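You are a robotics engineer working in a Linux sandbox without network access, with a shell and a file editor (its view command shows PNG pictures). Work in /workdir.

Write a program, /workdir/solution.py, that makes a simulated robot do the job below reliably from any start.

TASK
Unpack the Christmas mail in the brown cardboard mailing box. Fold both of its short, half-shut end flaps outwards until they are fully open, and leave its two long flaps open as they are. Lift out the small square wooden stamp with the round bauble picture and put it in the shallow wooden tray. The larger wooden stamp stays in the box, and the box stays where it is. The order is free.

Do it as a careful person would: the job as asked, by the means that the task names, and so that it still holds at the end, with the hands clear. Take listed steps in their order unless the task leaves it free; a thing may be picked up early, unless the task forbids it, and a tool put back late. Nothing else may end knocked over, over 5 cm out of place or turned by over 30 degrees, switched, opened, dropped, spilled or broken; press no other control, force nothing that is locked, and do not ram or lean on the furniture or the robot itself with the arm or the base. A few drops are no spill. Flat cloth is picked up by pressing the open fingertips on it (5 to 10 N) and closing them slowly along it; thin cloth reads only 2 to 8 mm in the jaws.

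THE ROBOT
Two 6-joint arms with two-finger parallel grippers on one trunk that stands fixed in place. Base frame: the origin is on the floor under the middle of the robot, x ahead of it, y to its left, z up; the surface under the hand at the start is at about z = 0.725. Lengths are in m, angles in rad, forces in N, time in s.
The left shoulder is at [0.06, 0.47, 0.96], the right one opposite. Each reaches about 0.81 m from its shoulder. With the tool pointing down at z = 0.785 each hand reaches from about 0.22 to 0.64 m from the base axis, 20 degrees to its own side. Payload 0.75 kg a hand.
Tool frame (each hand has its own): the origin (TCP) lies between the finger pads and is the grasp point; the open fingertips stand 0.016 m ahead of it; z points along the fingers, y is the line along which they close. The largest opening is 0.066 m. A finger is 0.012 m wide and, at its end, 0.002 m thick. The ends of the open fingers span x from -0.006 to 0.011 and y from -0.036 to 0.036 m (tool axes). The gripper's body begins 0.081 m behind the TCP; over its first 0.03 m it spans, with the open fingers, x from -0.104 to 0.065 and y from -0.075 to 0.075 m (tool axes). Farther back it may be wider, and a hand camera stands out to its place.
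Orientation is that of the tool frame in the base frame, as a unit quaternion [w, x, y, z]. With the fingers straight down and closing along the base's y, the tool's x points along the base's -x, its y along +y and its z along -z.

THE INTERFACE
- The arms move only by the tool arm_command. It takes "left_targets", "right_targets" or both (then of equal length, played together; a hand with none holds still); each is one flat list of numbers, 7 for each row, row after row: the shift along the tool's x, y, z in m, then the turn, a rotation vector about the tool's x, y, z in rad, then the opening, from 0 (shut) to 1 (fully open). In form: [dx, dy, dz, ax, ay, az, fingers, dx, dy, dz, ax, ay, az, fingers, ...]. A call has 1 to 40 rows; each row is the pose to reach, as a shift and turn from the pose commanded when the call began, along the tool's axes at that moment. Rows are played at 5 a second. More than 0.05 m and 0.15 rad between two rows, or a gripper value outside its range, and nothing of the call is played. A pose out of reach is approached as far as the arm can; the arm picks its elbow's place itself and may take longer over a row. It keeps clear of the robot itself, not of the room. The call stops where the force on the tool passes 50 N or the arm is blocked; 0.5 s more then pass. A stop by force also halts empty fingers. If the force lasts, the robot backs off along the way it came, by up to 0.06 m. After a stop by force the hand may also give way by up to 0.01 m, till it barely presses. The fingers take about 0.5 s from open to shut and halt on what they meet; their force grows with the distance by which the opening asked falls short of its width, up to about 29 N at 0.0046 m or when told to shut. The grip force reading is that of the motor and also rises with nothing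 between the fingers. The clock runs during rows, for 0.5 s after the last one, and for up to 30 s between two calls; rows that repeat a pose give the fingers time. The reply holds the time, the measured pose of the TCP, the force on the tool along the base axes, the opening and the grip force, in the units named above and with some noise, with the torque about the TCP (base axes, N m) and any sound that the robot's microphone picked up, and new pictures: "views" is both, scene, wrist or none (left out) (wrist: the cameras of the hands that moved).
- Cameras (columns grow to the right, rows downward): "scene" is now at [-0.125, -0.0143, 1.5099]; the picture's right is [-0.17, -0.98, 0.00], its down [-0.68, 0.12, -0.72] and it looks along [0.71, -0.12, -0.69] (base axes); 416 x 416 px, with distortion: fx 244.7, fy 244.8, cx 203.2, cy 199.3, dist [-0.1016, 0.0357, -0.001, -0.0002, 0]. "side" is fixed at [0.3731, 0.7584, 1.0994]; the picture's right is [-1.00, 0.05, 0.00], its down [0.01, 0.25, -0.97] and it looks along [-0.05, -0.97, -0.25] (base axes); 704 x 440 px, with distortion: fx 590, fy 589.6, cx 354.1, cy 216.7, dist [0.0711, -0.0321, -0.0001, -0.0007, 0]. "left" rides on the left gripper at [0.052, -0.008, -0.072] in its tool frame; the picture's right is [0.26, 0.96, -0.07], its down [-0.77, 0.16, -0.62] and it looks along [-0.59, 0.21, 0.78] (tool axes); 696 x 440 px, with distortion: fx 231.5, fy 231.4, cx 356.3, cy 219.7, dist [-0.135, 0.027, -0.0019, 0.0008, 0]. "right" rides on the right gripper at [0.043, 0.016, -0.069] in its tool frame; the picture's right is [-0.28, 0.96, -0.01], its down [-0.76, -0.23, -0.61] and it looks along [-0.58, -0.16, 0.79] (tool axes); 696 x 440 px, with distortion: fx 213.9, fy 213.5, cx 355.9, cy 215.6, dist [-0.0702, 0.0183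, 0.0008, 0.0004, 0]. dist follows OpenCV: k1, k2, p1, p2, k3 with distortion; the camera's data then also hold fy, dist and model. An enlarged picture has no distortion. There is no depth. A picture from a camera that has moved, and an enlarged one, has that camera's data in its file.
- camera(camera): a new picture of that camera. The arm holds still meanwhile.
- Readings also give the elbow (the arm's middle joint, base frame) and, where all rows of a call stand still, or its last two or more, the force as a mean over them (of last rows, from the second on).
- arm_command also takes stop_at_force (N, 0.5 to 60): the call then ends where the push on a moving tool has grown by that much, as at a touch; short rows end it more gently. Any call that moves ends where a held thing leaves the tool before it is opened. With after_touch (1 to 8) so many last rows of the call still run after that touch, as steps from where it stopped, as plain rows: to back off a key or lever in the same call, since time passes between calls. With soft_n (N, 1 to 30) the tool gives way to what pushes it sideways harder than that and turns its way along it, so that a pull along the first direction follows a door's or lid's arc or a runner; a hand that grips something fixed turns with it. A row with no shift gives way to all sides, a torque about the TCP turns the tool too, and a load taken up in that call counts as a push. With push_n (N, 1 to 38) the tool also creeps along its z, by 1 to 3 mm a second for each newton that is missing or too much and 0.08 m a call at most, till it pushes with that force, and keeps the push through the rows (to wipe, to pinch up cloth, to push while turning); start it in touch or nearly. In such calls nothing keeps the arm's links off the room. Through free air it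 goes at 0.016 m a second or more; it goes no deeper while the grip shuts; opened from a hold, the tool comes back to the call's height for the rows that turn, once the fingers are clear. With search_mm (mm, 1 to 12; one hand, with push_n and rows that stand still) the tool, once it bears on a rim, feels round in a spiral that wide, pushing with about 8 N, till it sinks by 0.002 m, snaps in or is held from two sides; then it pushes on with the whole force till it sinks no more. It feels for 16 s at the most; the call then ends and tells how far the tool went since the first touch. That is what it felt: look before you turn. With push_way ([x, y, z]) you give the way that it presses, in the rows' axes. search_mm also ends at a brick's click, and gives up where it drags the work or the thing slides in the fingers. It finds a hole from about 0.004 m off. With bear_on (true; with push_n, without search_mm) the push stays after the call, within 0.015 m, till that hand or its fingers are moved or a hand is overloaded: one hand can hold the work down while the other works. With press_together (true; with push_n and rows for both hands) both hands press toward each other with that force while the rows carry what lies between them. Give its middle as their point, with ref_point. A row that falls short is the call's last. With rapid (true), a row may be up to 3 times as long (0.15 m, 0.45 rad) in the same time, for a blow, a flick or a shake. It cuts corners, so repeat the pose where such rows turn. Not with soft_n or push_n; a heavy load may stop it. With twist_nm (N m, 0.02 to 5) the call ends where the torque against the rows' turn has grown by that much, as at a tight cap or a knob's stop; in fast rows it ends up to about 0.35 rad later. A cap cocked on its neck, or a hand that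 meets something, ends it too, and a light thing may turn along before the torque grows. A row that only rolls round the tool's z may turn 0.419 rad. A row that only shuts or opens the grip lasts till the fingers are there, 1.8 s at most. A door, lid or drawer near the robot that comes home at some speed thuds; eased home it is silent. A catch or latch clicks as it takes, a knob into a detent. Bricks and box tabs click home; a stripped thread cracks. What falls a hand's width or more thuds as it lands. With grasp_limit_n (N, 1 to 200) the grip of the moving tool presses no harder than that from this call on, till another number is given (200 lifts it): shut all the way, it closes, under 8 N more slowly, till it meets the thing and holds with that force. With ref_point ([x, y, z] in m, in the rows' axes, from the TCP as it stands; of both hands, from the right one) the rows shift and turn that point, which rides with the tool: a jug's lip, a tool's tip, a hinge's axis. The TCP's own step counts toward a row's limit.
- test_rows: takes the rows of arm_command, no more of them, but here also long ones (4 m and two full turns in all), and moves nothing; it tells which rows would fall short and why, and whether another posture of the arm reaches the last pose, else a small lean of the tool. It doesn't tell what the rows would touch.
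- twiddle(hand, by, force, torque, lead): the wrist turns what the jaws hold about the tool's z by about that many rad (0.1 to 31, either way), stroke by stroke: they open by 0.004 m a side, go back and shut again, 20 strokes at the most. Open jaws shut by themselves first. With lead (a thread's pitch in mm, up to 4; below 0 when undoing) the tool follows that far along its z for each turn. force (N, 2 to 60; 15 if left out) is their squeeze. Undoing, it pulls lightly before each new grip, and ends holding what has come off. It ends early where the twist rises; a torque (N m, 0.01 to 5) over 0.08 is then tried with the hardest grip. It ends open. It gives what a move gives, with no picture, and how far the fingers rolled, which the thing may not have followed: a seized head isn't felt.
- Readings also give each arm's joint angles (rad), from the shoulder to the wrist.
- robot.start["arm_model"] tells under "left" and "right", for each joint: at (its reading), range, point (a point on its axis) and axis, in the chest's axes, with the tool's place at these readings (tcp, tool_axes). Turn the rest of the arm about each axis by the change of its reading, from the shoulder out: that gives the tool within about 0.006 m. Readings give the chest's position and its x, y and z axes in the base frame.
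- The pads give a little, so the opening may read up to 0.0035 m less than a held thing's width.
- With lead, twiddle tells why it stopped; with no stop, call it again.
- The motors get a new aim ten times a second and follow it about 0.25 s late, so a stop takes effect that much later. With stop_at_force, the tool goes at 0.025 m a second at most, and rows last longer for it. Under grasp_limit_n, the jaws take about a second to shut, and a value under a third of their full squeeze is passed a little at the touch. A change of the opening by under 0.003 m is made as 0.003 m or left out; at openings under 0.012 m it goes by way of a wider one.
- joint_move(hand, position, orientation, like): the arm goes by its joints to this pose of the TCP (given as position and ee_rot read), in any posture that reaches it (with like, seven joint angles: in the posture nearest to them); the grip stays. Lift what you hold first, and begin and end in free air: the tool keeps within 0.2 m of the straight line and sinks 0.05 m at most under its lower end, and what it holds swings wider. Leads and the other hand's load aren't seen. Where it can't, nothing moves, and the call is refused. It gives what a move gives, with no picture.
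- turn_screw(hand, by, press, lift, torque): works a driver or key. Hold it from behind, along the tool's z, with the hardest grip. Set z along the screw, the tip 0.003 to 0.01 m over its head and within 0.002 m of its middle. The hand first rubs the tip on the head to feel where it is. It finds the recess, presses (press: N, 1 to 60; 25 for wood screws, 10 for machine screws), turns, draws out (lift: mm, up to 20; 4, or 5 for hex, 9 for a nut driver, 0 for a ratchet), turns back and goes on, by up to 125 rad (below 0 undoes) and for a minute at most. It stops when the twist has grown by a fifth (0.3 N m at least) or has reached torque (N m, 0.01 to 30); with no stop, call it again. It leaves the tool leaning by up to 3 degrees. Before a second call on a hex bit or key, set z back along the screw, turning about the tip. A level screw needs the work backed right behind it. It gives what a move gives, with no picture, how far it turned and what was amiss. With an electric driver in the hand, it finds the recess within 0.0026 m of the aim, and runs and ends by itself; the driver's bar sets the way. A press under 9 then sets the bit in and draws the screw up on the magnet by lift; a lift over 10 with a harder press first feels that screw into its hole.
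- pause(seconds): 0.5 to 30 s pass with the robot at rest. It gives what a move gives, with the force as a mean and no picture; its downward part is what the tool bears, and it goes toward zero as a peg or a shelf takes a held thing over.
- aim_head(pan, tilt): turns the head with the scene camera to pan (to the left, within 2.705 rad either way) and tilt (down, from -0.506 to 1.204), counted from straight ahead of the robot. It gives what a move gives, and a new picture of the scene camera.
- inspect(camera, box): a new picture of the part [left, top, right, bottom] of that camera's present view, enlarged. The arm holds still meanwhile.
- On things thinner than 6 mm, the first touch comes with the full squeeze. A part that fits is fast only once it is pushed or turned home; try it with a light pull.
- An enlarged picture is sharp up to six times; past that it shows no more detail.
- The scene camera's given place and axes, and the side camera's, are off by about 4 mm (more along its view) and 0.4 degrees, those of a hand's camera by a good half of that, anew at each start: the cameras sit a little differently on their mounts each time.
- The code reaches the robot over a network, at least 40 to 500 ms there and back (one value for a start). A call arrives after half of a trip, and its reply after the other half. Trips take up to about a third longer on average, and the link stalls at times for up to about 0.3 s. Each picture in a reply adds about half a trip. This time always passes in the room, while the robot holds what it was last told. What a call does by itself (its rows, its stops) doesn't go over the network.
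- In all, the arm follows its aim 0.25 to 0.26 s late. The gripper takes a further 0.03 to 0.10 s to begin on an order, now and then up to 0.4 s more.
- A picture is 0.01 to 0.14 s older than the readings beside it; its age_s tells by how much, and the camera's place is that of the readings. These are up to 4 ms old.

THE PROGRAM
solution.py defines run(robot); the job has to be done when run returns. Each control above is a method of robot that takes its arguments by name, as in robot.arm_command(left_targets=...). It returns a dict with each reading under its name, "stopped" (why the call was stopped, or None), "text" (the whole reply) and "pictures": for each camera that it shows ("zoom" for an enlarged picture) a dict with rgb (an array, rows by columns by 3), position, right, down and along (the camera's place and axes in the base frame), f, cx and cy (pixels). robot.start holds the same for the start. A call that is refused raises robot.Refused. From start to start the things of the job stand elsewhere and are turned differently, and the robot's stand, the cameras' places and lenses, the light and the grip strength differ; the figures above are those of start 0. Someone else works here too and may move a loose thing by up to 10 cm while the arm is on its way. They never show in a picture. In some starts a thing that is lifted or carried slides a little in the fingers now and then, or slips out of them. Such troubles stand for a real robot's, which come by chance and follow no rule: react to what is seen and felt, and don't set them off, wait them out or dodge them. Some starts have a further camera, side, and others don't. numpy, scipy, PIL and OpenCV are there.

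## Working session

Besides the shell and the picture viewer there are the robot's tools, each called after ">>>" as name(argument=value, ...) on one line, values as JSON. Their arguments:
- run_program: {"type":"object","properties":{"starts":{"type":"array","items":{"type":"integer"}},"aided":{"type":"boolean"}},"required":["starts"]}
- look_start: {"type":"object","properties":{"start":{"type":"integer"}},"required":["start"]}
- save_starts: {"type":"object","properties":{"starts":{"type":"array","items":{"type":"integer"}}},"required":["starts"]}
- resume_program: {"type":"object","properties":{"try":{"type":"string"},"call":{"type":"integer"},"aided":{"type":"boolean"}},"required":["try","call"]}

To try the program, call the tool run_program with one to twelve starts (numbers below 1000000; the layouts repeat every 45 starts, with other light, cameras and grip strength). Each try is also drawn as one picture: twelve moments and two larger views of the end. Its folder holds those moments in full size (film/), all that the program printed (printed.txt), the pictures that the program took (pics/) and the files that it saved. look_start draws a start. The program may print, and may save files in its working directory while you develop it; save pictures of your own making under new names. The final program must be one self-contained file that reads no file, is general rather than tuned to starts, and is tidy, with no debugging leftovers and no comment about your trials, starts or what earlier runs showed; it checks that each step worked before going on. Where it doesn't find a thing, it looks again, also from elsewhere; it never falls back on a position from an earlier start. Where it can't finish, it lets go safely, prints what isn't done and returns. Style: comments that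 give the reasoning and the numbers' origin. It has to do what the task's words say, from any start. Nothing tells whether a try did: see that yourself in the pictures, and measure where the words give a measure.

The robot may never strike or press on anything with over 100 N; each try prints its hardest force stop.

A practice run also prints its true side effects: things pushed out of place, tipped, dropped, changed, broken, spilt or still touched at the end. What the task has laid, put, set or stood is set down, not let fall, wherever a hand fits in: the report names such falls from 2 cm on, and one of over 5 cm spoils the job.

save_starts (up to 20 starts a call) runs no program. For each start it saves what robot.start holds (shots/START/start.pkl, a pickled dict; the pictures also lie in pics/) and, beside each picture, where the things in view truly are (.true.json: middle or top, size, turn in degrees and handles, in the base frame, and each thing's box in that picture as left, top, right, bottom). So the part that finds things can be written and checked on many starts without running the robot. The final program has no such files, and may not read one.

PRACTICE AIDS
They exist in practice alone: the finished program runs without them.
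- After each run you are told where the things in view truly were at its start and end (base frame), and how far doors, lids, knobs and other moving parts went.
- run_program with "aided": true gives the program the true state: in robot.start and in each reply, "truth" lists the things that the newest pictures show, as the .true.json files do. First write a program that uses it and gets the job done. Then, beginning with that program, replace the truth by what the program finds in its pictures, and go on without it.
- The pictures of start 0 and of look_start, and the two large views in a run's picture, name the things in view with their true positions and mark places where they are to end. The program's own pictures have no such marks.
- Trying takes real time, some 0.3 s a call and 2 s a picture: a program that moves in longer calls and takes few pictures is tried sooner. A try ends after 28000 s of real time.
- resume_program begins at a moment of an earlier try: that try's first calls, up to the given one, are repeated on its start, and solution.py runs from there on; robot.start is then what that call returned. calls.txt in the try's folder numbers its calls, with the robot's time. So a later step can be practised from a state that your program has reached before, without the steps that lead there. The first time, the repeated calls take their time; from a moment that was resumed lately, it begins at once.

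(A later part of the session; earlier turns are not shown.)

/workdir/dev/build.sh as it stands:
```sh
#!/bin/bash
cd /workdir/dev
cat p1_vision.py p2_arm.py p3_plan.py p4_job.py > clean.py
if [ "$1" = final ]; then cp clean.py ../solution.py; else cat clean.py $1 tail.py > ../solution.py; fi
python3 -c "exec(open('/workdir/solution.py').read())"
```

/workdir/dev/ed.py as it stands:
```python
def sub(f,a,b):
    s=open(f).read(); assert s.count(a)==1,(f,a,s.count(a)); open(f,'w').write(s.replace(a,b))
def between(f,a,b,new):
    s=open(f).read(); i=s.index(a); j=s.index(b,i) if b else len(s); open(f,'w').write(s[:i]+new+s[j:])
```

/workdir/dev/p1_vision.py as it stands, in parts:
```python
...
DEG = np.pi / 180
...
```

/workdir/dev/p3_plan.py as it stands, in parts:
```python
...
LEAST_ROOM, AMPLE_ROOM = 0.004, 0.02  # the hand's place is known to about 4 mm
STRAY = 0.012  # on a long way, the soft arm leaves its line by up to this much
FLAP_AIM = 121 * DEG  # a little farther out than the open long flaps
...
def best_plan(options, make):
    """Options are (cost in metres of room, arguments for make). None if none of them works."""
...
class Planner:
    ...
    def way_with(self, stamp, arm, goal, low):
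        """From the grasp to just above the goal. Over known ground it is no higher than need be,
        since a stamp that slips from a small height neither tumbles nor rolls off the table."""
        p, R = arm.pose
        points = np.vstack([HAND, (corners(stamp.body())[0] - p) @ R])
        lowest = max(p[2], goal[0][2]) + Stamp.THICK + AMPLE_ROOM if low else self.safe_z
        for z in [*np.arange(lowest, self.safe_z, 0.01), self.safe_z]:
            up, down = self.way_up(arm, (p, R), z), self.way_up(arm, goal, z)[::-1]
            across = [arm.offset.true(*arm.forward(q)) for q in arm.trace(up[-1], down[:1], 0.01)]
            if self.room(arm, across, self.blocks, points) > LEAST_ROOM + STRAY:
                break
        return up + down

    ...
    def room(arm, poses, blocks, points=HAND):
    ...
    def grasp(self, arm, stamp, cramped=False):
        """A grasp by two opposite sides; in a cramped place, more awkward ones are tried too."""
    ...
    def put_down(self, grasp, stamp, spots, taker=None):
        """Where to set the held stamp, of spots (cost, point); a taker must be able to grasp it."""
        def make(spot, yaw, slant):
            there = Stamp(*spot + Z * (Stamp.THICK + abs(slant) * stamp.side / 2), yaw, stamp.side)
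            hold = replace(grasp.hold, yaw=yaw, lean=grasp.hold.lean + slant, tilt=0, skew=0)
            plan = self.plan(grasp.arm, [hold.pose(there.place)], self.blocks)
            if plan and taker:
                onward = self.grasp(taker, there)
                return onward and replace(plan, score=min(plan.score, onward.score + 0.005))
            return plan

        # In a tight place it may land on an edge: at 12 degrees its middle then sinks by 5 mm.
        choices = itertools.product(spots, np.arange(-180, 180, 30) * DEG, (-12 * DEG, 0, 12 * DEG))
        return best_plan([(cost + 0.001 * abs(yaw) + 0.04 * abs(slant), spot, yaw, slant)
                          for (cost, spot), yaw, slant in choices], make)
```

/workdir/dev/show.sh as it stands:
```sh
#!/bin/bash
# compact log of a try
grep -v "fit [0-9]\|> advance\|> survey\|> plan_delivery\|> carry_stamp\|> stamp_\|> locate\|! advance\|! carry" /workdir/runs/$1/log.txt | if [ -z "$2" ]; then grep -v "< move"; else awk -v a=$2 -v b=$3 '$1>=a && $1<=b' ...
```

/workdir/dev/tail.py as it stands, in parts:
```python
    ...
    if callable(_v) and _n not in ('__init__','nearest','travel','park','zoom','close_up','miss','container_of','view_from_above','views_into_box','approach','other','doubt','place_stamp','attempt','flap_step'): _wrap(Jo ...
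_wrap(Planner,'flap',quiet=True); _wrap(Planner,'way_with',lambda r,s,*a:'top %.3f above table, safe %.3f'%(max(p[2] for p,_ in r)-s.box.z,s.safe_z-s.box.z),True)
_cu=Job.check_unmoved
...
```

>>> run_program(starts=[231,232,233,234,235,236,237,238,239,240])

```text
start 231: the program ran to its end; ended at 392 s after 151 calls; force stops 0; side effects: none; picture: runs/020_start231/film.png
truly, at the start (base frame, m): mailing box left flap middle [0.496, 0.223, 0.776], turned to 30.0 degrees (shut 0.0, open 112.0); mailing box right flap middle [0.464, -0.027, 0.776], turned to 30.0 degrees (shut 0.0, open 106.0); bauble stamp middle [0.48, 0.098, 0.735], turned -97.0 degrees; wooden stamp tray top [0.38, -0.282, 0.706], turned -104.0 degrees; mailing box front flap middle [0.414, 0.106, 0.791], turned to 116.0 degrees (shut 0.0, open 116.0); snowflake stamp middle [0.447, -0.198, 0.717], turned -111.0 degrees; wooden stamp tray middle [0.38, -0.282, 0.713], turned -104.0 degrees; tree stamp middle [0.425, -0.284, 0.717], turned -108.0 degrees; mailing box back flap middle [0.539, 0.091, 0.793], turned to 99.0 degrees (shut 0.0, open 99.0); mailing box middle [0.48, 0.098, 0.733], turned -97.0 degrees; gingerbread stamp middle [0.48, 0.098, 0.715], turned -97.0 degrees; star stamp middle [0.408, -0.371, 0.717], turned -99.0 degrees; brown chipboard tag middle [0.673, -0.271, 0.702], turned -91.0 degrees
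truly, at the end (base frame, m): mailing box left flap middle [0.503, 0.235, 0.786], turned to 116.4 degrees (shut 0.0, open 112.0); mailing box right flap middle [0.47, -0.08, 0.785], turned to 117.4 degrees (shut 0.0, open 106.0); bauble stamp middle [0.366, -0.267, 0.717], turned -92.0 degrees; wooden stamp tray top [0.38, -0.282, 0.706], turned -104.0 degrees; star stamp middle [0.408, -0.37, 0.717], turned -99.0 degrees; ink mixing tile middle [0.512, -0.537, 0.704], turned -72.0 degrees
truly, parts that move: mailing box left flap turns from 0 (shut) to 112 (open) degrees: 30 at the start, 30 to 116.4 on the way, 116.4 at the end; mailing box right flap turns from 0 (shut) to 106 (open) degrees: 30 at the start, 29.9 to 122.6 on the way, 117.4 at the end; mailing box front flap turns from 0 (shut) to 116 (open) degrees: 116 at the start, 116 to 116.2 on the way, 116.2 at the end; mailing box back flap turns from 0 (shut) to 99 (open) degrees: 99 at the start, 99 to 99.1 on the way, 99.1 at the end
Broke off: the right hand lies otherwise than was planned for
Done: both end flaps are open and the bauble stamp lies in the tray.

start 232: the program ran to its end; ended at 318 s after 135 calls; force stops 0; side effects: none; picture: runs/020_start232/film.png
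truly, at the start (base frame, m): mailing box left flap middle [0.464, 0.231, 0.879], turned to 30.0 degrees (shut 0.0, open 112.0); mailing box right flap middle [0.482, -0.035, 0.879], turned to 30.0 degrees (shut 0.0, open 106.0); bauble stamp middle [0.473, 0.098, 0.832], turned -86.0 degrees; wooden stamp tray top [0.463, -0.359, 0.794], turned -2.0 degrees; mailing box front flap middle [0.402, 0.094, 0.895], turned to 116.0 degrees (shut 0.0, open 116.0); mailing box back flap middle [0.535, 0.102, 0.898], turned to 99.0 degrees (shut 0.0, open 99.0); mailing box middle [0.473, 0.098, 0.829], turned -86.0 degrees; gingerbread stamp middle [0.473, 0.098, 0.806], turned -86.0 degrees; snowflake stamp middle [0.364, -0.305, 0.807], turned -8.0 degrees; tree stamp middle [0.454, -0.308, 0.807], turned -6.0 degrees; star stamp middle [0.545, -0.305, 0.807], turned 3.0 degrees; wooden stamp tray middle [0.463, -0.359, 0.802], turned -2.0 degrees; white wrapping paper middle [0.733, 0.116, 0.809]; paper gift bag middle [0.747, 0.113, 0.802]; large cellophane bag middle [0.749, 0.09, 0.808]
truly, at the end (base frame, m): mailing box left flap middle [0.475, 0.26, 0.889], turned to 119.1 degrees (shut 0.0, open 112.0); mailing box right flap middle [0.486, -0.082, 0.887], turned to 127.0 degrees (shut 0.0, open 106.0); bauble stamp middle [0.467, -0.405, 0.807], turned 151.0 degrees; wooden stamp tray top [0.463, -0.359, 0.794], turned -2.0 degrees; snowflake stamp middle [0.365, -0.305, 0.807], turned -8.0 degrees; wooden stamp tray middle [0.463, -0.359, 0.802], turned -2.0 degrees; tree stamp middle [0.455, -0.308, 0.807], turned -6.0 degrees; ink mixing tile middle [0.574, -0.654, 0.792], turned -102.0 degrees; star stamp middle [0.545, -0.305, 0.807], turned 3.0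 degrees
truly, parts that move: mailing box left flap turns from 0 (shut) to 112 (open) degrees: 30 at the start, 30 to 123 on the way, 119.1 at the end; mailing box right flap turns from 0 (shut) to 106 (open) degrees: 30 at the start, 29.8 to 127 on the way, 127 at the end; mailing box front flap turns from 0 (shut) to 116 (open) degrees: 116 at the start, 116 to 116.2 on the way, 116.2 at the end; mailing box back flap turns from 0 (shut) to 99 (open) degrees: 99 at the start, 99 to 99.1 on the way, 99.1 at the end
Done: both end flaps are open and the bauble stamp lies in the tray.

start 233: the program ran to its end; ended at 338 s after 138 calls; force stops 0; side effects: none; picture: runs/020_start233/film.png
truly, at the start (base frame, m): mailing box left flap middle [0.485, 0.265, 0.802], turned to 30.0 degrees (shut 0.0, open 112.0); mailing box right flap middle [0.484, 0.013, 0.802], turned to 30.0 degrees (shut 0.0, open 106.0); bauble stamp middle [0.484, 0.139, 0.762], turned -90.0 degrees; wooden stamp tray top [0.371, -0.215, 0.731], turned -80.0 degrees; mailing box front flap middle [0.417, 0.139, 0.817], turned to 116.0 degrees (shut 0.0, open 116.0); snowflake stamp middle [0.398, -0.119, 0.742], turned -86.0 degrees; mailing box back flap middle [0.544, 0.139, 0.82], turned to 99.0 degrees (shut 0.0, open 99.0); tree stamp middle [0.413, -0.198, 0.742], turned -84.0 degrees; wooden stamp tray middle [0.371, -0.215, 0.738], turned -80.0 degrees; mailing box middle [0.484, 0.139, 0.759], turned -90.0 degrees; gingerbread stamp middle [0.484, 0.139, 0.74], turned -90.0 degrees; star stamp middle [0.431, -0.276, 0.742], turned -75.0 degrees; white wrapping paper middle [0.723, 0.168, 0.745]; paper gift bag middle [0.736, 0.165, 0.738];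 large cellophane bag middle [0.738, 0.144, 0.744]
truly, at the end (base frame, m): mailing box left flap middle [0.485, 0.299, 0.81], turned to 125.5 degrees (shut 0.0, open 112.0); mailing box right flap middle [0.489, -0.023, 0.811], turned to 120.3 degrees (shut 0.0, open 106.0); bauble stamp middle [0.36, -0.275, 0.742], turned 90.0 degrees; wooden stamp tray top [0.372, -0.214, 0.731], turned -80.0 degrees; ink mixing tile middle [0.558, -0.551, 0.729], turned -125.0 degrees; star stamp middle [0.432, -0.276, 0.742], turned -75.0 degrees
truly, parts that move: mailing box left flap turns from 0 (shut) to 112 (open) degrees: 30 at the start, 30 to 125.5 on the way, 125.5 at the end; mailing box right flap turns from 0 (shut) to 106 (open) degrees: 30 at the start, 29.8 to 121.1 on the way, 120.3 at the end; mailing box front flap turns from 0 (shut) to 116 (open) degrees: 116 at the start, 116 to 116.4 on the way, 116.4 at the end; mailing box back flap turns from 0 (shut) to 99 (open) degrees: 99 at the start, 99 to 99.1 on the way, 99.1 at the end
Done: both end flaps are open and the bauble stamp lies in the tray.

start 234: the program ran to its end; ended at 339 s after 141 calls; force stops 0; side effects: none; picture: runs/020_start234/film.png
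truly, at the start (base frame, m): mailing box left flap middle [0.491, 0.254, 0.814], turned to 30.0 degrees (shut 0.0, open 112.0); mailing box right flap middle [0.468, -0.013, 0.814], turned to 30.0 degrees (shut 0.0, open 106.0); bauble stamp middle [0.479, 0.121, 0.767], turned -95.0 degrees; wooden stamp tray top [0.391, -0.156, 0.736], turned -10.0 degrees; snowflake stamp middle [0.311, -0.09, 0.747], turned -17.0 degrees; mailing box front flap middle [0.409, 0.127, 0.83], turned to 116.0 degrees (shut 0.0, open 116.0); tree stamp middle [0.391, -0.103, 0.747], turned -14.0 degrees; wooden stamp tray middle [0.391, -0.156, 0.743], turned -10.0 degrees; star stamp middle [0.472, -0.112, 0.747], turned -5.0 degrees; mailing box back flap middle [0.542, 0.115, 0.833], turned to 99.0 degrees (shut 0.0, open 99.0); mailing box middle [0.479, 0.121, 0.767], turned -95.0 degrees; gingerbread stamp middle [0.479, 0.121, 0.745], turned -95.0 degrees
truly, at the end (base frame, m): mailing box left flap middle [0.494, 0.294, 0.821], turned to 131.1 degrees (shut 0.0, open 112.0); mailing box right flap middle [0.465, -0.048, 0.824], turned to 120.3 degrees (shut 0.0, open 106.0); bauble stamp middle [0.391, -0.188, 0.747], turned 90.0 degrees; wooden stamp tray top [0.391, -0.156, 0.736], turned -10.0 degrees; ink mixing tile middle [0.52, -0.504, 0.733], turned -141.0 degrees
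truly, parts that move: mailing box left flap turns from 0 (shut) to 112 (open) degrees: 30 at the start, 30 to 131.2 on the way, 131.1 at the end; mailing box right flap turns from 0 (shut) to 106 (open) degrees: 30 at the start, 29.8 to 120.3 on the way, 120.3 at the end; mailing box front flap turns from 0 (shut) to 116 (open) degrees: 116 at the start, 116 to 116.4 on the way, 116.4 at the end; mailing box back flap turns from 0 (shut) to 99 (open) degrees: 99 at the start, 99 to 99.1 on the way, 99.1 at the end; embossing press lever turns from 0 (shut) to 23 (open) degrees: -0 at the start, -0 to -0 on the way, -0 at the end
Done: both end flaps are open and the bauble stamp lies in the tray.

start 235: the program ran to its end; ended at 353 s after 138 calls; force stops 0; side effects: none; picture: runs/020_start235/film.png
truly, at the start (base frame, m): mailing box left flap middle [0.501, 0.263, 0.866], turned to 30.0 degrees (shut 0.0, open 112.0); mailing box right flap middle [0.472, -0.022, 0.866], turned to 30.0 degrees (shut 0.0, open 106.0); bauble stamp middle [0.486, 0.121, 0.823], turned -96.0 degrees; wooden stamp tray top [0.418, -0.302, 0.786], turned -9.0 degrees; mailing box front flap middle [0.411, 0.128, 0.882], turned to 116.0 degrees (shut 0.0, open 116.0); mailing box back flap middle [0.554, 0.114, 0.885], turned to 99.0 degrees (shut 0.0, open 99.0); snowflake stamp middle [0.317, -0.234, 0.799], turned -16.0 degrees; mailing box middle [0.486, 0.121, 0.817], turned -96.0 degrees; gingerbread stamp middle [0.486, 0.121, 0.797], turned -96.0 degrees; tree stamp middle [0.416, -0.25, 0.799], turned -14.0 degrees; wooden stamp tray middle [0.418, -0.302, 0.794], turned -9.0 degrees; star stamp middle [0.515, -0.261, 0.799], turned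 -5.0 degrees; white wrapping paper middle [0.75, 0.153, 0.802]; paper gift bag middle [0.764, 0.149, 0.793]; large cellophane bag middle [0.766, 0.127, 0.8]
truly, at the end (base frame, m): mailing box left flap middle [0.504, 0.305, 0.875], turned to 124.2 degrees (shut 0.0, open 112.0); mailing box right flap middle [0.467, -0.059, 0.876], turned to 119.7 degrees (shut 0.0, open 106.0); bauble stamp middle [0.41, -0.32, 0.799], turned -180.0 degrees; wooden stamp tray top [0.421, -0.301, 0.786], turned -9.0 degrees; wooden stamp tray middle [0.421, -0.301, 0.794], turned -9.0 degrees; ink mixing tile middle [0.574, -0.587, 0.783], turned -116.0 degrees; snowflake stamp middle [0.319, -0.233, 0.799], turned -16.0 degrees; tree stamp middle [0.418, -0.247, 0.799], turned -13.0 degrees; mailing box front flap middle [0.41, 0.13, 0.882], turned to 116.2 degrees (shut 0.0, open 116.0); star stamp middle [0.517, -0.26, 0.799], turned -4.0 degrees
truly, parts that move: mailing box left flap turns from 0 (shut) to 112 (open) degrees: 30 at the start, 30 to 124.2 on the way, 124.2 at the end; mailing box right flap turns from 0 (shut) to 106 (open) degrees: 30 at the start, 29.9 to 119.7 on the way, 119.7 at the end; mailing box front flap turns from 0 (shut) to 116 (open) degrees: 116 at the start, 116 to 116.2 on the way, 116.2 at the end; mailing box back flap turns from 0 (shut) to 99 (open) degrees: 99 at the start, 99 to 99.1 on the way, 99.1 at the end
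Done: both end flaps are open and the bauble stamp lies in the tray.

start 236: the program ran to its end; ended at 342 s after 140 calls; force stops 0; side effects: none; picture: runs/020_start236/film.png
truly, at the start (base frame, m): mailing box left flap middle [0.497, 0.342, 0.773], turned to 30.0 degrees (shut 0.0, open 112.0); mailing box right flap middle [0.51, 0.093, 0.773], turned to 30.0 degrees (shut 0.0, open 106.0); bauble stamp middle [0.504, 0.217, 0.733], turned -87.0 degrees; wooden stamp tray top [0.469, -0.083, 0.705], turned 16.0 degrees; mailing box front flap middle [0.438, 0.214, 0.788], turned to 116.0 degrees (shut 0.0, open 116.0); mailing box back flap middle [0.562, 0.221, 0.79], turned to 99.0 degrees (shut 0.0, open 99.0); snowflake stamp middle [0.367, -0.066, 0.715], turned 10.0 degrees; mailing box middle [0.504, 0.217, 0.731], turned -87.0 degrees; gingerbread stamp middle [0.504, 0.217, 0.713], turned -87.0 degrees; tree stamp middle [0.448, -0.042, 0.715], turned 12.0 degrees; wooden stamp tray middle [0.469, -0.083, 0.712], turned 16.0 degrees; star stamp middle [0.527, -0.015, 0.715], turned 21.0 degrees; white wrapping paper middle [0.726, 0.26, 0.718]; paper gift bag middle [0.738, 0.258, 0.711]; large cellophane bag middle [0.742, 0.238, 0.716]; white chipboard tag middle [0.685, 0.61, 0.699], turned 31.0 degrees
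truly, at the end (base frame, m): mailing box left flap middle [0.498, 0.375, 0.782], turned to 119.7 degrees (shut 0.0, open 112.0); mailing box right flap middle [0.511, 0.054, 0.778], turned to 135.0 degrees (shut 0.0, open 106.0); bauble stamp middle [0.495, -0.113, 0.715], turned 90.0 degrees; wooden stamp tray top [0.471, -0.088, 0.705], turned 16.0 degrees; mailing box front flap middle [0.439, 0.215, 0.788], turned to 116.1 degrees (shut 0.0, open 116.0)
truly, parts that move: mailing box left flap turns from 0 (shut) to 112 (open) degrees: 30 at the start, 30 to 119.7 on the way, 119.7 at the end; mailing box right flap turns from 0 (shut) to 106 (open) degrees: 30 at the start, 29.8 to 135 on the way, 135 at the end; mailing box front flap turns from 0 (shut) to 116 (open) degrees: 116 at the start, 116 to 116.1 on the way, 116.1 at the end; mailing box back flap turns from 0 (shut) to 99 (open) degrees: 99 at the start, 99 to 99 on the way, 99 at the end
Done: both end flaps are open and the bauble stamp lies in the tray.

start 237: the program ran to its end; ended at 377 s after 143 calls; force stops 0; side effects: none; picture: runs/020_start237/film.png
truly, at the start (base frame, m): mailing box left flap middle [0.485, 0.239, 0.791], turned to 30.0 degrees (shut 0.0, open 112.0); mailing box right flap middle [0.511, -0.012, 0.791], turned to 30.0 degrees (shut 0.0, open 106.0); bauble stamp middle [0.498, 0.114, 0.755], turned -84.0 degrees; wooden stamp tray top [0.498, -0.261, 0.722], turned 12.0 degrees; mailing box front flap middle [0.431, 0.107, 0.806], turned to 116.0 degrees (shut 0.0, open 116.0); mailing box back flap middle [0.557, 0.12, 0.808], turned to 99.0 degrees (shut 0.0, open 99.0); mailing box middle [0.498, 0.114, 0.749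], turned -84.0 degrees; gingerbread stamp middle [0.498, 0.114, 0.732], turned -84.0 degrees; snowflake stamp middle [0.4, -0.234, 0.734], turned 5.0 degrees; tree stamp middle [0.479, -0.217, 0.734], turned 8.0 degrees; star stamp middle [0.558, -0.196, 0.734], turned 17.0 degrees; wooden stamp tray middle [0.498, -0.261, 0.73], turned 12.0 degrees
truly, at the end (base frame, m): mailing box left flap middle [0.479, 0.279, 0.799], turned to 127.3 degrees (shut 0.0, open 112.0); mailing box right flap middle [0.519, -0.042, 0.8], turned to 120.2 degrees (shut 0.0, open 106.0); bauble stamp middle [0.511, -0.295, 0.734], turned 28.0 degrees; wooden stamp tray top [0.498, -0.261, 0.722], turned 12.0 degrees
truly, parts that move: mailing box left flap turns from 0 (shut) to 112 (open) degrees: 30 at the start, 30 to 127.3 on the way, 127.3 at the end; mailing box right flap turns from 0 (shut) to 106 (open) degrees: 30 at the start, 29.9 to 120.2 on the way, 120.2 at the end; mailing box front flap turns from 0 (shut) to 116 (open) degrees: 116 at the start, 116 to 116.2 on the way, 116.2 at the end; mailing box back flap turns from 0 (shut) to 99 (open) degrees: 99 at the start, 99 to 99 on the way, 99 at the end
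Done: both end flaps are open and the bauble stamp lies in the tray.

start 238: the program ran to its end; ended at 340 s after 137 calls; force stops 0; side effects: none; picture: runs/020_start238/film.png
truly, at the start (base frame, m): mailing box left flap middle [0.529, 0.245, 0.911], turned to 30.0 degrees (shut 0.0, open 112.0); mailing box right flap middle [0.482, -0.047, 0.911], turned to 30.0 degrees (shut 0.0, open 106.0); bauble stamp middle [0.505, 0.099, 0.861], turned -99.0 degrees; wooden stamp tray top [0.482, -0.275, 0.824], turned -179.0 degrees; mailing box front flap middle [0.428, 0.111, 0.928], turned to 116.0 degrees (shut 0.0, open 116.0); mailing box back flap middle [0.574, 0.088, 0.931], turned to 99.0 degrees (shut 0.0, open 99.0); mailing box middle [0.505, 0.099, 0.858], turned -99.0 degrees; gingerbread stamp middle [0.505, 0.099, 0.835], turned -99.0 degrees; star stamp middle [0.397, -0.334, 0.837], turned -174.0 degrees; wooden stamp tray middle [0.482, -0.275, 0.833], turned -179.0 degrees; tree stamp middle [0.494, -0.327, 0.837], turned 177.0 degrees; snowflake stamp middle [0.591, -0.325, 0.837], turned 174.0 degrees
truly, at the end (base frame, m): mailing box left flap middle [0.534, 0.291, 0.919], turned to 127.1 degrees (shut 0.0, open 112.0); mailing box right flap middle [0.477, -0.083, 0.922], turned to 118.4 degrees (shut 0.0, open 106.0); bauble stamp middle [0.483, -0.228, 0.837], turned -179.0 degrees; wooden stamp tray top [0.483, -0.275, 0.824], turned -179.0 degrees; star stamp middle [0.397, -0.334, 0.837], turned -174.0 degrees; tree stamp middle [0.494, -0.327, 0.837], turned 177.0 degrees; ink mixing tile middle [0.549, -0.606, 0.821], turned -101.0 degrees; wooden stamp tray middle [0.483, -0.275, 0.833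], turned -179.0 degrees; snowflake stamp middle [0.591, -0.325, 0.837], turned 174.0 degrees
truly, parts that move: mailing box left flap turns from 0 (shut) to 112 (open) degrees: 30 at the start, 30 to 127.1 on the way, 127.1 at the end; mailing box right flap turns from 0 (shut) to 106 (open) degrees: 30 at the start, 29.8 to 118.4 on the way, 118.4 at the end; mailing box front flap turns from 0 (shut) to 116 (open) degrees: 116 at the start, 116 to 116.3 on the way, 116.3 at the end; mailing box back flap turns from 0 (shut) to 99 (open) degrees: 99 at the start, 99 to 99.1 on the way, 99.1 at the end
Done: both end flaps are open and the bauble stamp lies in the tray.

start 239: the program ran to its end; ended at 302 s after 130 calls; force stops 0; side effects: none; picture: runs/020_start239/film.png
truly, at the start (base frame, m): mailing box left flap middle [0.505, 0.254, 0.891], turned to 30.0 degrees (shut 0.0, open 112.0); mailing box right flap middle [0.551, -0.031, 0.891], turned to 30.0 degrees (shut 0.0, open 106.0); bauble stamp middle [0.528, 0.112, 0.851], turned -81.0 degrees; wooden stamp tray top [0.485, -0.284, 0.813], turned 114.0 degrees; mailing box front flap middle [0.452, 0.099, 0.908], turned to 116.0 degrees (shut 0.0, open 116.0); star stamp middle [0.397, -0.225, 0.826], turned 119.0 degrees; mailing box back flap middle [0.595, 0.123, 0.911], turned to 99.0 degrees (shut 0.0, open 99.0); mailing box middle [0.528, 0.112, 0.844], turned -81.0 degrees; gingerbread stamp middle [0.528, 0.112, 0.824], turned -81.0 degrees; tree stamp middle [0.443, -0.315, 0.826], turned 110.0 degrees; wooden stamp tray middle [0.485, -0.284, 0.822], turned 114.0 degrees; snowflake stamp middle [0.485, -0.408, 0.826], turned 108.0 degrees
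truly, at the end (base frame, m): mailing box left flap middle [0.499, 0.297, 0.9], turned to 125.3 degrees (shut 0.0, open 112.0); mailing box right flap middle [0.554, -0.068, 0.901], turned to 123.2 degrees (shut 0.0, open 106.0); bauble stamp middle [0.514, -0.224, 0.826], turned -88.0 degrees; wooden stamp tray top [0.485, -0.284, 0.813], turned 114.0 degrees; snowflake stamp middle [0.485, -0.408, 0.826], turned 108.0 degrees; tree stamp middle [0.443, -0.315, 0.826], turned 110.0 degrees; wooden stamp tray middle [0.485, -0.284, 0.822], turned 114.0 degrees; star stamp middle [0.397, -0.225, 0.826], turned 119.0 degrees
truly, parts that move: mailing box left flap turns from 0 (shut) to 112 (open) degrees: 30 at the start, 30 to 125.3 on the way, 125.3 at the end; mailing box right flap turns from 0 (shut) to 106 (open) degrees: 30 at the start, 29.8 to 123.2 on the way, 123.2 at the end; mailing box front flap turns from 0 (shut) to 116 (open) degrees: 116 at the start, 116 to 116.3 on the way, 116.3 at the end; mailing box back flap turns from 0 (shut) to 99 (open) degrees: 99 at the start, 99 to 99.1 on the way, 99.1 at the end
Done: both end flaps are open and the bauble stamp lies in the tray.

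start 240: the program ran to its end; ended at 332 s after 138 calls; force stops 0; side effects: none; picture: runs/020_start240/film.png
truly, at the start (base frame, m): mailing box left flap middle [0.402, 0.338, 0.816], turned to 30.0 degrees (shut 0.0, open 112.0); mailing box right flap middle [0.445, 0.065, 0.816], turned to 30.0 degrees (shut 0.0, open 106.0); bauble stamp middle [0.424, 0.202, 0.771], turned -81.0 degrees; wooden stamp tray top [0.443, -0.158, 0.735], turned 162.0 degrees; mailing box front flap middle [0.351, 0.19, 0.833], turned to 116.0 degrees (shut 0.0, open 116.0); mailing box back flap middle [0.488, 0.212, 0.835], turned to 99.0 degrees (shut 0.0, open 99.0); star stamp middle [0.354, -0.182, 0.748], turned 167.0 degrees; mailing box middle [0.424, 0.202, 0.768], turned -81.0 degrees; gingerbread stamp middle [0.424, 0.202, 0.746], turned -81.0 degrees; wooden stamp tray middle [0.443, -0.158, 0.743], turned 162.0 degrees; tree stamp middle [0.438, -0.204, 0.748], turned 158.0 degrees; snowflake stamp middle [0.521, -0.232, 0.748], turned 155.0 degrees; white wrapping paper middle [0.667, 0.258, 0.749]; large cellophane bag middle [0.684, 0.235, 0.748]; paper gift bag middle [0.68, 0.256, 0.742]
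truly, at the end (base frame, m): mailing box left flap middle [0.416, 0.354, 0.827], turned to 115.8 degrees (shut 0.0, open 112.0); mailing box right flap middle [0.465, 0.011, 0.827], turned to 117.9 degrees (shut 0.0, open 106.0); bauble stamp middle [0.389, -0.1, 0.748], turned -92.0 degrees; wooden stamp tray top [0.446, -0.155, 0.735], turned 161.0 degrees; mailing box front flap middle [0.368, 0.173, 0.833], turned to 116.2 degrees (shut 0.0, open 116.0); ink mixing tile middle [0.553, -0.425, 0.733], turned -79.0 degrees
truly, parts that move: mailing box left flap turns from 0 (shut) to 112 (open) degrees: 30 at the start, 30 to 115.8 on the way, 115.8 at the end; mailing box right flap turns from 0 (shut) to 106 (open) degrees: 30 at the start, 29.8 to 123.5 on the way, 117.9 at the end; mailing box front flap turns from 0 (shut) to 116 (open) degrees: 116 at the start, 116 to 116.2 on the way, 116.2 at the end; mailing box back flap turns from 0 (shut) to 99 (open) degrees: 99 at the start, 99 to 99.1 on the way, 99.1 at the end; postal scale tare button slides from 0 (shut) to 2 (open) mm: -0 at the start, -0 to -0 on the way, -0 at the end
Done: both end flaps are open and the bauble stamp lies in the tray.
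```

```bash
cd /workdir/dev && for d in ../runs/020*; do echo ${d: -3} $(grep "UNMOVED" $d/log.txt | awk '{printf "%s%s ", substr($3,1,1),$4}') $(grep -o "< bare_between [A-Za-z]*\|top [0-9.]* above table, safe [0-9.]*" $d/log.txt | sed 's/< bare_between//; s/above table, safe//'); done
```

```text
231 B0.90 B0.89 B0.90 B0.90 B0.90 B0.88 T0.85 True top 0.161 0.177 True top 0.073 0.177
232 B0.95 B0.94 B0.93 B0.90 B0.92 T0.83 True top 0.176 0.197 True top 0.074 0.197
233 B0.93 B0.90 B0.90 B0.89 B0.84 T0.91 True top 0.158 0.178 True top 0.071 0.178
234 B0.92 B0.90 B0.89 B0.84 B0.87 T0.85 True top 0.170 0.189 True top 0.156 0.189
235 B0.91 B0.91 B0.92 B0.89 B0.89 T0.92 True top 0.179 0.194 True top 0.070 0.194
236 B0.91 B0.89 B0.87 B0.86 B0.84 T0.93 True top 0.153 0.176 True top 0.070 0.176
237 B0.94 B0.90 B0.87 B0.87 B0.88 T0.90 True top 0.159 0.176 True top 0.093 0.176
238 B0.91 B0.92 B0.90 B0.88 B0.88 T0.86 True top 0.190 0.205 True top 0.184 0.205
239 B0.96 B0.94 B0.88 B0.90 B0.86 T0.94 True top 0.178 0.195 True top 0.149 0.195
240 B0.94 B0.95 B0.92 B0.93 B0.86 T0.88 True top 0.175 0.194 True top 0.091 0.194
```

```bash
cd /workdir/dev && for s in 234 238 239; do grep "> pick\|> deliver" ../runs/020_start$s/log.txt | tail -2 | sed 's/  */ /g'; done; ./show.sh 020_start240 15 72 | grep -v "unmoved\|UNMOVED"; cat x_pics.py
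```

```text
113 > pick . plan(right 0.0147 [0.309 0.082 0.75 ] z[ 0.342 0.004 -0.94 ] [0.013 0.349 0. 0. 0. 0.016])
124 > deliver . plan(right -0.0033 [ 0.386 -0.19 0.761] z[ 0.139 0. -0.99 ] )
111 > pick . plan(right 0.0147 [0.303 0.016 0.837] z[ 0.103 -0.181 -0.978] [-1.055 0.209 0. 0. 0. 0.016])
121 > deliver . plan(right -0.0008 [ 0.472 -0.235 0.845] z[ 0.208 0. -0.978] )
106 > pick . plan(right 0.0179 [ 0.362 -0.006 0.835] z[ 0. 0. -1.] [-1.044 0. 0. 0. 0. 0.016])
116 > deliver . plan(right -0.0023 [ 0.521 -0.231 0.838] z[ 0. 0. -1.] )
 15 < measure_height box(0.419 0.203 0.731 y9.5 0.323 0.122 0.076 L30 R31 F116 B99)off(-4 1 -1|-4.1 1.6 4.0) 29s
 15 > open_flap . left
 15 < flap plan(left 0.0165 [0.403 0.313 0.846] z[-0.106 0.634 -0.766] ) 0s
 16 < move left [0.403 0.313 0.925] err [ 1. -3. 0.] 3s
 19 < look off(-8 5 -8|-3.9 0.5 4.5) 2s
 20 < move left [0.403 0.313 0.881] err [-0. 0. 0.] 1s
 21 < move left [0.403 0.313 0.881] err [-0. 0. 0.] 1s
 22 < move left [0.403 0.313 0.846] err [-0. 0. 0.] 2s
 23 < move left [0.398 0.342 0.85 ] err [ 0. 0. -0.] 2s
 24 < move left [0.397 0.347 0.857] err [ 1. -1. 0.] 1s
 25 < move left [0.396 0.354 0.864] err [-0. -0. 0.] 2s
 26 < move left [0.4 0.331 0.833] err [-2. 3. -1.] 2s
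 27 < move left [0.4 0.331 0.833] err [ 1. -1. 1.] 1s
 28 < grip left width 0.0053 at [0.402 0.329 0.833] 3s
 29 < move left [0.398 0.342 0.842] err [-1. -1. 1.] 5s
 30 < move left [0.396 0.355 0.846] err [-0. 0. 0.] 4s
 31 < move left [0.393 0.369 0.845] err [ 0. -1. -0.] 5s
 32 < move left [0.391 0.383 0.84 ] err [ 0. 0. -1.] 6s
 33 < grip left width 0.0657 at [0.391 0.382 0.839] 6s
 34 < move left [0.39 0.392 0.852] err [-1. 1. 2.] 1s
 35 < move left [0.39 0.392 0.925] err [-0. 0. -0.] 1s
 36 < move left [0.32 0.517 1.1 ] err [ 0. -0. 2.] 3s
 38 < confirm True 0.94 0.92 box(0.431 0.201 0.731 y8.5 0.323 0.122 0.076 L118 R30 F116 B99)tray(0.441 -0.155 y72.1 0.285 0.172 0.025) 2s
 38 > open_flap . right
 38 < flap plan(left -0.0210 [0.449 0.091 0.846] z[ 0.095 -0.636 -0.766] ) 0s
 39 < move left [0.449 0.091 0.925] err [-3. 2. -6.] 4s
 42 < look off(9 8 4|-4.7 3.3 5.1) 2s
 43 < move left [0.449 0.091 0.881] err [ 2. -0. 3.] 1s
 44 < move left [0.449 0.091 0.881] err [-0. -0. -2.] 1s
 45 < move left [0.449 0.091 0.846] err [ 0. -2. 1.] 2s
 46 < move left [0.454 0.061 0.85 ] err [-1. 2. -3.] 2s
 47 < move left [0.454 0.056 0.857] err [-1. 1. -2.] 2s
 48 < move left [0.455 0.05 0.864] err [ 0. -1. 2.] 2s
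 49 < move left [0.452 0.073 0.833] err [ 1. -1. 2.] 2s
 50 < grip left width 0.0050 at [0.452 0.073 0.833] 3s
 51 < move left [0.453 0.064 0.841] err [1. 0. 1.] 6s
 52 < move left [0.455 0.053 0.845] err [ 0. -1. 4.] 5s
 53 < grip left width 0.0660 at [0.455 0.051 0.848] 1s
 54 < move left [0.455 0.054 0.86 ] err [-2. 1. -9.] 1s
 55 < move left [0.455 0.054 0.925] err [-0. -0. 2.] 2s
 56 < move left [0.32 0.517 1.1 ] err [-4. 1. 2.] 3s
 58 < confirm True 0.93 0.92 box(0.427 0.192 0.731 y6.8 0.323 0.122 0.076 L118 R74 F116 B99)tray(0.441 -0.155 y72.1 0.285 0.172 0.025) 2s
 58 > open_flap . right
 58 < flap plan(right 0.0105 [0.432 0.03 0.85 ] z[ 0.266 0.095 -0.959] ) 0s
 58 > calibrate . right
 59 < move right [ 0.361 -0.155 0.965] err [ 0. -1. -1.] 4s
 62 < move right [0.31 0.011 0.965] err [ 1. -0. -0.] 2s
 64 < calibrate off(-7 8 7|3.9 1.8 -0.6) 16s
 65 < move right [0.432 0.03 0.925] err [-2. 1. -1.] 5s
 68 < look off(-7 4 1|3.9 1.2 0.3) 2s
 69 < move right [0.432 0.03 0.885] err [ 1. -0. -0.] 1s
 70 < move right [0.432 0.03 0.885] err [ 0. 1. -2.] 1s
 71 < move right [0.432 0.03 0.85 ] err [ 0. -0. 4.] 2s
 72 < move right [0.431 0.033 0.846] err [-0. -0. -1.] 1s

_mv=Arm.move
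def _m(s,*p,**k):
    _mv(s,*p,**k)
    if k.get('step',1)<0.02 and not s.holds: s.robot.camera(camera='scene')
Arm.move=_m
def _stop(s,*a): s.undone=[]
Job.carry_stamp=_stop; Job.locate_stamp=lambda s: setattr(s,'stamp',s.box)
```

```bash
cd /workdir/dev && python3 - <<'E'
from ed import *
sub('p3_plan.py','''            if self.room(arm, across, self.blocks, points) > LEAST_ROOM + STRAY:
                break
''','''            rooms = [self.room(arm, [pose], self.blocks, points) for pose in across]
            if all(rooms > LEAST_ROOM + STRAY * np.sin(np.linspace(0, np.pi, len(rooms)))):
                break
''')
sub('p3_plan.py','# on a long way, the soft arm leaves its line by up to this much','# in the middle of a long way, the soft arm leaves its line by up to this much')
sub('p3_plan.py','''        choices = itertools.product(spots, np.arange(-180, 180, 30) * DEG, (-12 * DEG, 0, 12 * DEG))
        return best_plan([(cost + 0.001 * abs(yaw) + 0.04 * abs(slant), spot, yaw, slant)
                          for (cost, spot), yaw, slant in choices], make)''','''        choices = itertools.product(spots, np.arange(-180, 180, 30) * DEG, (-12 * DEG, 0, 12 * DEG))
        return best_plan([(cost + 0.001 * abs(by) + 0.04 * abs(slant), spot, grasp.hold.yaw + by, slant)
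                          for (cost, spot), by, slant in choices], make)''')
E
./build.sh x_pics.py
```

```text
(no output)
```

>>> run_program(starts=[240,231], aided=true)

```text
start 240: the program ran to its end; ended at 222 s after 104 calls; force stops 0; side effects: none; picture: runs/021_start240/film.png
truly, at the start (base frame, m): mailing box left flap middle [0.402, 0.338, 0.816], turned to 30.0 degrees (shut 0.0, open 112.0); mailing box right flap middle [0.445, 0.065, 0.816], turned to 30.0 degrees (shut 0.0, open 106.0); bauble stamp middle [0.424, 0.202, 0.771], turned -81.0 degrees; wooden stamp tray top [0.443, -0.158, 0.735], turned 162.0 degrees; mailing box front flap middle [0.351, 0.19, 0.833], turned to 116.0 degrees (shut 0.0, open 116.0); mailing box back flap middle [0.488, 0.212, 0.835], turned to 99.0 degrees (shut 0.0, open 99.0); star stamp middle [0.354, -0.182, 0.748], turned 167.0 degrees; mailing box middle [0.424, 0.202, 0.768], turned -81.0 degrees; gingerbread stamp middle [0.424, 0.202, 0.746], turned -81.0 degrees; wooden stamp tray middle [0.443, -0.158, 0.743], turned 162.0 degrees; tree stamp middle [0.438, -0.204, 0.748], turned 158.0 degrees; snowflake stamp middle [0.521, -0.232, 0.748], turned 155.0 degrees; white wrapping paper middle [0.667, 0.258, 0.749]; large cellophane bag middle [0.684, 0.235, 0.748]; paper gift bag middle [0.68, 0.256, 0.742]
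truly, at the end (base frame, m): mailing box left flap middle [0.416, 0.353, 0.827], turned to 114.8 degrees (shut 0.0, open 112.0); mailing box right flap middle [0.467, 0.01, 0.827], turned to 118.0 degrees (shut 0.0, open 106.0); bauble stamp middle [0.442, 0.182, 0.771], turned -82.0 degrees; wooden stamp tray top [0.443, -0.158, 0.735], turned 162.0 degrees; mailing box front flap middle [0.369, 0.172, 0.833], turned to 116.2 degrees (shut 0.0, open 116.0); ink mixing tile middle [0.553, -0.425, 0.733], turned -79.0 degrees
truly, parts that move: mailing box left flap turns from 0 (shut) to 112 (open) degrees: 30 at the start, 30 to 114.8 on the way, 114.8 at the end; mailing box right flap turns from 0 (shut) to 106 (open) degrees: 30 at the start, 29.8 to 122.4 on the way, 118 at the end; mailing box front flap turns from 0 (shut) to 116 (open) degrees: 116 at the start, 116 to 116.2 on the way, 116.2 at the end; mailing box back flap turns from 0 (shut) to 99 (open) degrees: 99 at the start, 99 to 99.1 on the way, 99.1 at the end; postal scale tare button slides from 0 (shut) to 2 (open) mm: -0 at the start, -0 to -0 on the way, -0 at the end
Done: both end flaps are open and the bauble stamp lies in the tray.

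start 231: the program crashed; ended at 151 s after 63 calls; force stops 0; side effects: none; picture: runs/021_start231/film.png
truly, at the start (base frame, m): mailing box left flap middle [0.496, 0.223, 0.776], turned to 30.0 degrees (shut 0.0, open 112.0); mailing box right flap middle [0.464, -0.027, 0.776], turned to 30.0 degrees (shut 0.0, open 106.0); bauble stamp middle [0.48, 0.098, 0.735], turned -97.0 degrees; wooden stamp tray top [0.38, -0.282, 0.706], turned -104.0 degrees; mailing box front flap middle [0.414, 0.106, 0.791], turned to 116.0 degrees (shut 0.0, open 116.0); snowflake stamp middle [0.447, -0.198, 0.717], turned -111.0 degrees; wooden stamp tray middle [0.38, -0.282, 0.713], turned -104.0 degrees; tree stamp middle [0.425, -0.284, 0.717], turned -108.0 degrees; mailing box back flap middle [0.539, 0.091, 0.793], turned to 99.0 degrees (shut 0.0, open 99.0); mailing box middle [0.48, 0.098, 0.733], turned -97.0 degrees; gingerbread stamp middle [0.48, 0.098, 0.715], turned -97.0 degrees; star stamp middle [0.408, -0.371, 0.717], turned -99.0 degrees; brown chipboard tag middle [0.673, -0.271, 0.702], turned -91.0 degrees
truly, at the end (base frame, m): mailing box left flap middle [0.508, 0.223, 0.787], turned to 107.2 degrees (shut 0.0, open 112.0); mailing box right flap middle [0.466, -0.054, 0.776], turned to 29.8 degrees (shut 0.0, open 106.0); bauble stamp middle [0.485, 0.073, 0.735], turned -99.0 degrees; wooden stamp tray top [0.38, -0.282, 0.706], turned -104.0 degrees; mailing box back flap middle [0.543, 0.061, 0.793], turned to 99.0 degrees (shut 0.0, open 99.0); mailing box front flap middle [0.419, 0.08, 0.791], turned to 116.1 degrees (shut 0.0, open 116.0); gingerbread stamp middle [0.485, 0.073, 0.715], turned -99.0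 degrees; mailing box middle [0.485, 0.07, 0.733], turned -99.0 degrees; white wrapping paper middle [0.713, 0.133, 0.72]; paper gift bag middle [0.725, 0.13, 0.713]; large cellophane bag middle [0.726, 0.109, 0.719]; white chipboard tag middle [0.745, 0.49, 0.702], turned -49.0 degrees; glass craft board middle [0.845, 0.085, 0.704], turned -91.0 degrees; humbug stamp middle [0.794, -0.048, 0.716], turned 157.0 degrees; red marker cap middle [0.877, 0.376, 0.707], turned -163.0 degrees; joy stamp middle [0.766, -0.087, 0.717], turned -153.0 degrees
truly, parts that move: mailing box left flap turns from 0 (shut) to 112 (open) degrees: 30 at the start, 30 to 107.2 on the way, 107.2 at the end; mailing box right flap turns from 0 (shut) to 106 (open) degrees: 30 at the start, 29.8 to 30 on the way, 29.8 at the end; mailing box front flap turns from 0 (shut) to 116 (open) degrees: 116 at the start, 116 to 116.1 on the way, 116.1 at the end; mailing box back flap turns from 0 (shut) to 99 (open) degrees: 99 at the start, 99 to 99 on the way, 99 at the end
Traceback (most recent call last):
  File "solution.py", line 1524, in run
    try: _run(_Rec(robot))
         ~~~~^^^^^^^^^^^^^
  File "solution.py", line 1442, in run
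    job.attempt(job.advance)
    ~~~~~~~~~~~^^^^^^^^^^^^^
  File "solution.py", line 1432, in attempt
    step()
    ~~~~^^
  File "solution.py", line 1483, in w
    try: r=fn(*a,**k)
           ~~^^^^^^^^
  File "solution.py", line 1412, in advance
    self.open_flap(flaps[0])
    ~~~~~~~~~~~~~~^^^^^^^^^^
  File "solution.py", line 1483, in w
    try: r=fn(*a,**k)
           ~~^^^^^^^^
  File "solution.py", line 1262, in open_flap
    self.flap_step(plan, number)
    ~~~~~~~~~~~~~~^^^^^^^^^^^^^^
  File "solution.py", line 1277, in flap_step
    arm.grip(*gaps[gaps < arm.width])
    ~~~~~~~~^^^^^^^^^^^^^^^^^^^^^^^^^
  File "solution.py", line 1483, in w
    try: r=fn(*a,**k)
           ~~^^^^^^^^
  File "solution.py", line 825, in grip
    self.gap = gaps[-1]
               ~~~~^^^^
IndexError: index -1 is out of bounds for axis 0 with size 0
```

```bash
cd /workdir/dev && cat > flaps.sh <<'E'
#!/bin/bash
grep "< move\|< grip\|< look\|< flap" /workdir/runs/$1/log.txt | sed 's/  */ /g; s/ None / /; s/ err \[[^]]*\]//; s/ [0-9]*s$//' | awk '{k=$0; sub(/^[^]]*\]/,"",k); if ($3!="move" || k!=last) print; if ($3=="move") last=k}' | cut -c1-120
E
chmod +x flaps.sh; ./flaps.sh 021_start240; ./flaps.sh 021_start231
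```

```text
 1 < move left [0.32 0.517 1.1 ] [30.0, 30.0] [[0.424, 0.202, 0.768], -81.0, 0]
 15 < flap plan(left 0.0165 [0.403 0.313 0.845] z[-0.106 0.634 -0.766] )
 19 < look off(-8 6 -9|-3.9 0.5 4.5)
 27 < move left [0.397 0.347 0.857] [37.7, 30.0] [[0.424, 0.202, 0.768], -81.0, 0]
 29 < move left [0.396 0.354 0.864] [48.1, 30.0] [[0.423, 0.204, 0.768], -81.0, 0]
 30 < move left [0.4 0.331 0.833] [48.3, 30.0] [[0.423, 0.204, 0.768], -81.0, 0]
 32 < grip left width 0.0056 at [0.401 0.328 0.832]
 35 < move left [0.398 0.342 0.841] [62.7, 29.9] [[0.425, 0.198, 0.768], -81.0, 0]
 37 < move left [0.396 0.356 0.846] [78.0, 29.9] [[0.427, 0.198, 0.768], -81.0, 0]
 39 < move left [0.394 0.37 0.845] [99.1, 29.9] [[0.432, 0.196, 0.768], -82.0, 0]
 41 < move left [0.391 0.383 0.84 ] [114.8, 29.8] [[0.436, 0.199, 0.768], -82.0, 0]
 42 < grip left width 0.0657 at [0.392 0.382 0.838]
 48 < flap plan(left -0.0210 [0.451 0.091 0.845] z[ 0.097 -0.635 -0.766] )
 52 < look off(9 8 3|-4.7 3.3 5.1)
 58 < move left [0.455 0.061 0.85 ] [114.8, 29.9] [[0.436, 0.197, 0.768], -82.0, 0]
 60 < move left [0.456 0.056 0.857] [114.8, 41.4] [[0.436, 0.196, 0.768], -82.0, 0]
 62 < move left [0.457 0.05 0.864] [114.8, 50.3] [[0.436, 0.196, 0.768], -82.0, 0]
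 63 < move left [0.453 0.073 0.833] [114.8, 51.2] [[0.437, 0.196, 0.768], -82.0, 0]
 65 < grip left width 0.0043 at [0.454 0.074 0.832]
 67 < move left [0.455 0.063 0.84 ] [114.8, 57.0] [[0.434, 0.193, 0.767], -82.0, 0]
 69 < move left [0.456 0.052 0.845] [114.8, 72.6] [[0.433, 0.19, 0.767], -83.0, 0]
 70 < grip left width 0.0657 at [0.457 0.051 0.842]
 72 < move left [0.456 0.054 0.86 ] [114.8, 72.5] [[0.433, 0.19, 0.768], -83.0, 0]
 76 < flap plan(right 0.0105 [0.435 0.029 0.85 ] z[ 0.263 0.114 -0.958] )
 86 < look off(-6 4 2|3.9 1.6 0.2)
 92 < grip right width 0.0047 at [0.433 0.033 0.846]
 94 < move right [0.436 0.02 0.844] [114.8, 104.6] [[0.437, 0.188, 0.768], -82.0, 0]
 96 < move right [0.437 0.009 0.84 ] [114.8, 122.4] [[0.442, 0.183, 0.774], -82.0, 2]
 97 < grip right width 0.0657 at [0.437 0.009 0.843]
 99 < move right [0.438 0. 0.851] [114.8, 118.0] [[0.442, 0.183, 0.768], -82.0, 0]
 1 < move left [0.32 0.517 1.1 ] [30.0, 30.0] [[0.48, 0.098, 0.733], -97.0, 0]
 15 < flap plan(left 0.0153 [0.492 0.198 0.805] z[ 0.083 0.637 -0.766] )
 19 < look off(1 15 3|0.2 3.6 1.2)
 28 < move left [0.497 0.232 0.816] [35.6, 30.0] [[0.48, 0.098, 0.733], -97.0, 0]
 30 < move left [0.497 0.238 0.822] [48.1, 30.0] [[0.48, 0.098, 0.733], -97.0, 0]
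 31 < move left [0.494 0.214 0.793] [48.2, 30.0] [[0.48, 0.098, 0.733], -97.0, 0]
 33 < grip left width 0.0054 at [0.494 0.213 0.793]
 36 < move left [0.496 0.224 0.801] [57.5, 29.9] [[0.48, 0.098, 0.733], -97.0, 0]
 38 < move left [0.497 0.237 0.805] [71.1, 29.9] [[0.481, 0.097, 0.733], -97.0, 0]
 40 < move left [0.499 0.25 0.805] [85.8, 29.9] [[0.482, 0.096, 0.733], -98.0, 0]
 42 < move left [0.501 0.263 0.8 ] [105.1, 29.8] [[0.485, 0.092, 0.733], -99.0, 0]
 43 < grip left width 0.0659 at [0.497 0.261 0.783]
 45 < move left [0.502 0.272 0.812] [105.6, 29.8] [[0.486, 0.092, 0.733], -99.0, 0]
 49 < flap plan(left 0.0183 [0.512 0.267 0.792] z[-0.072 -0.455 -0.888] )
 53 < look off(2 25 8|-2.5 2.3 -0.5)
 60 < move left [0.509 0.249 0.803] [105.4, 29.8] [[0.485, 0.071, 0.733], -99.0, 0]
 61 < move left [0.509 0.249 0.803] [106.1, 29.8] [[0.485, 0.07, 0.733], -99.0, 0]
 62 < move left [0.509 0.249 0.803] [107.1, 29.8] [[0.485, 0.07, 0.733], -99.0, 0]
 63 < grip left width 0.0660 at [0.506 0.245 0.799]
```

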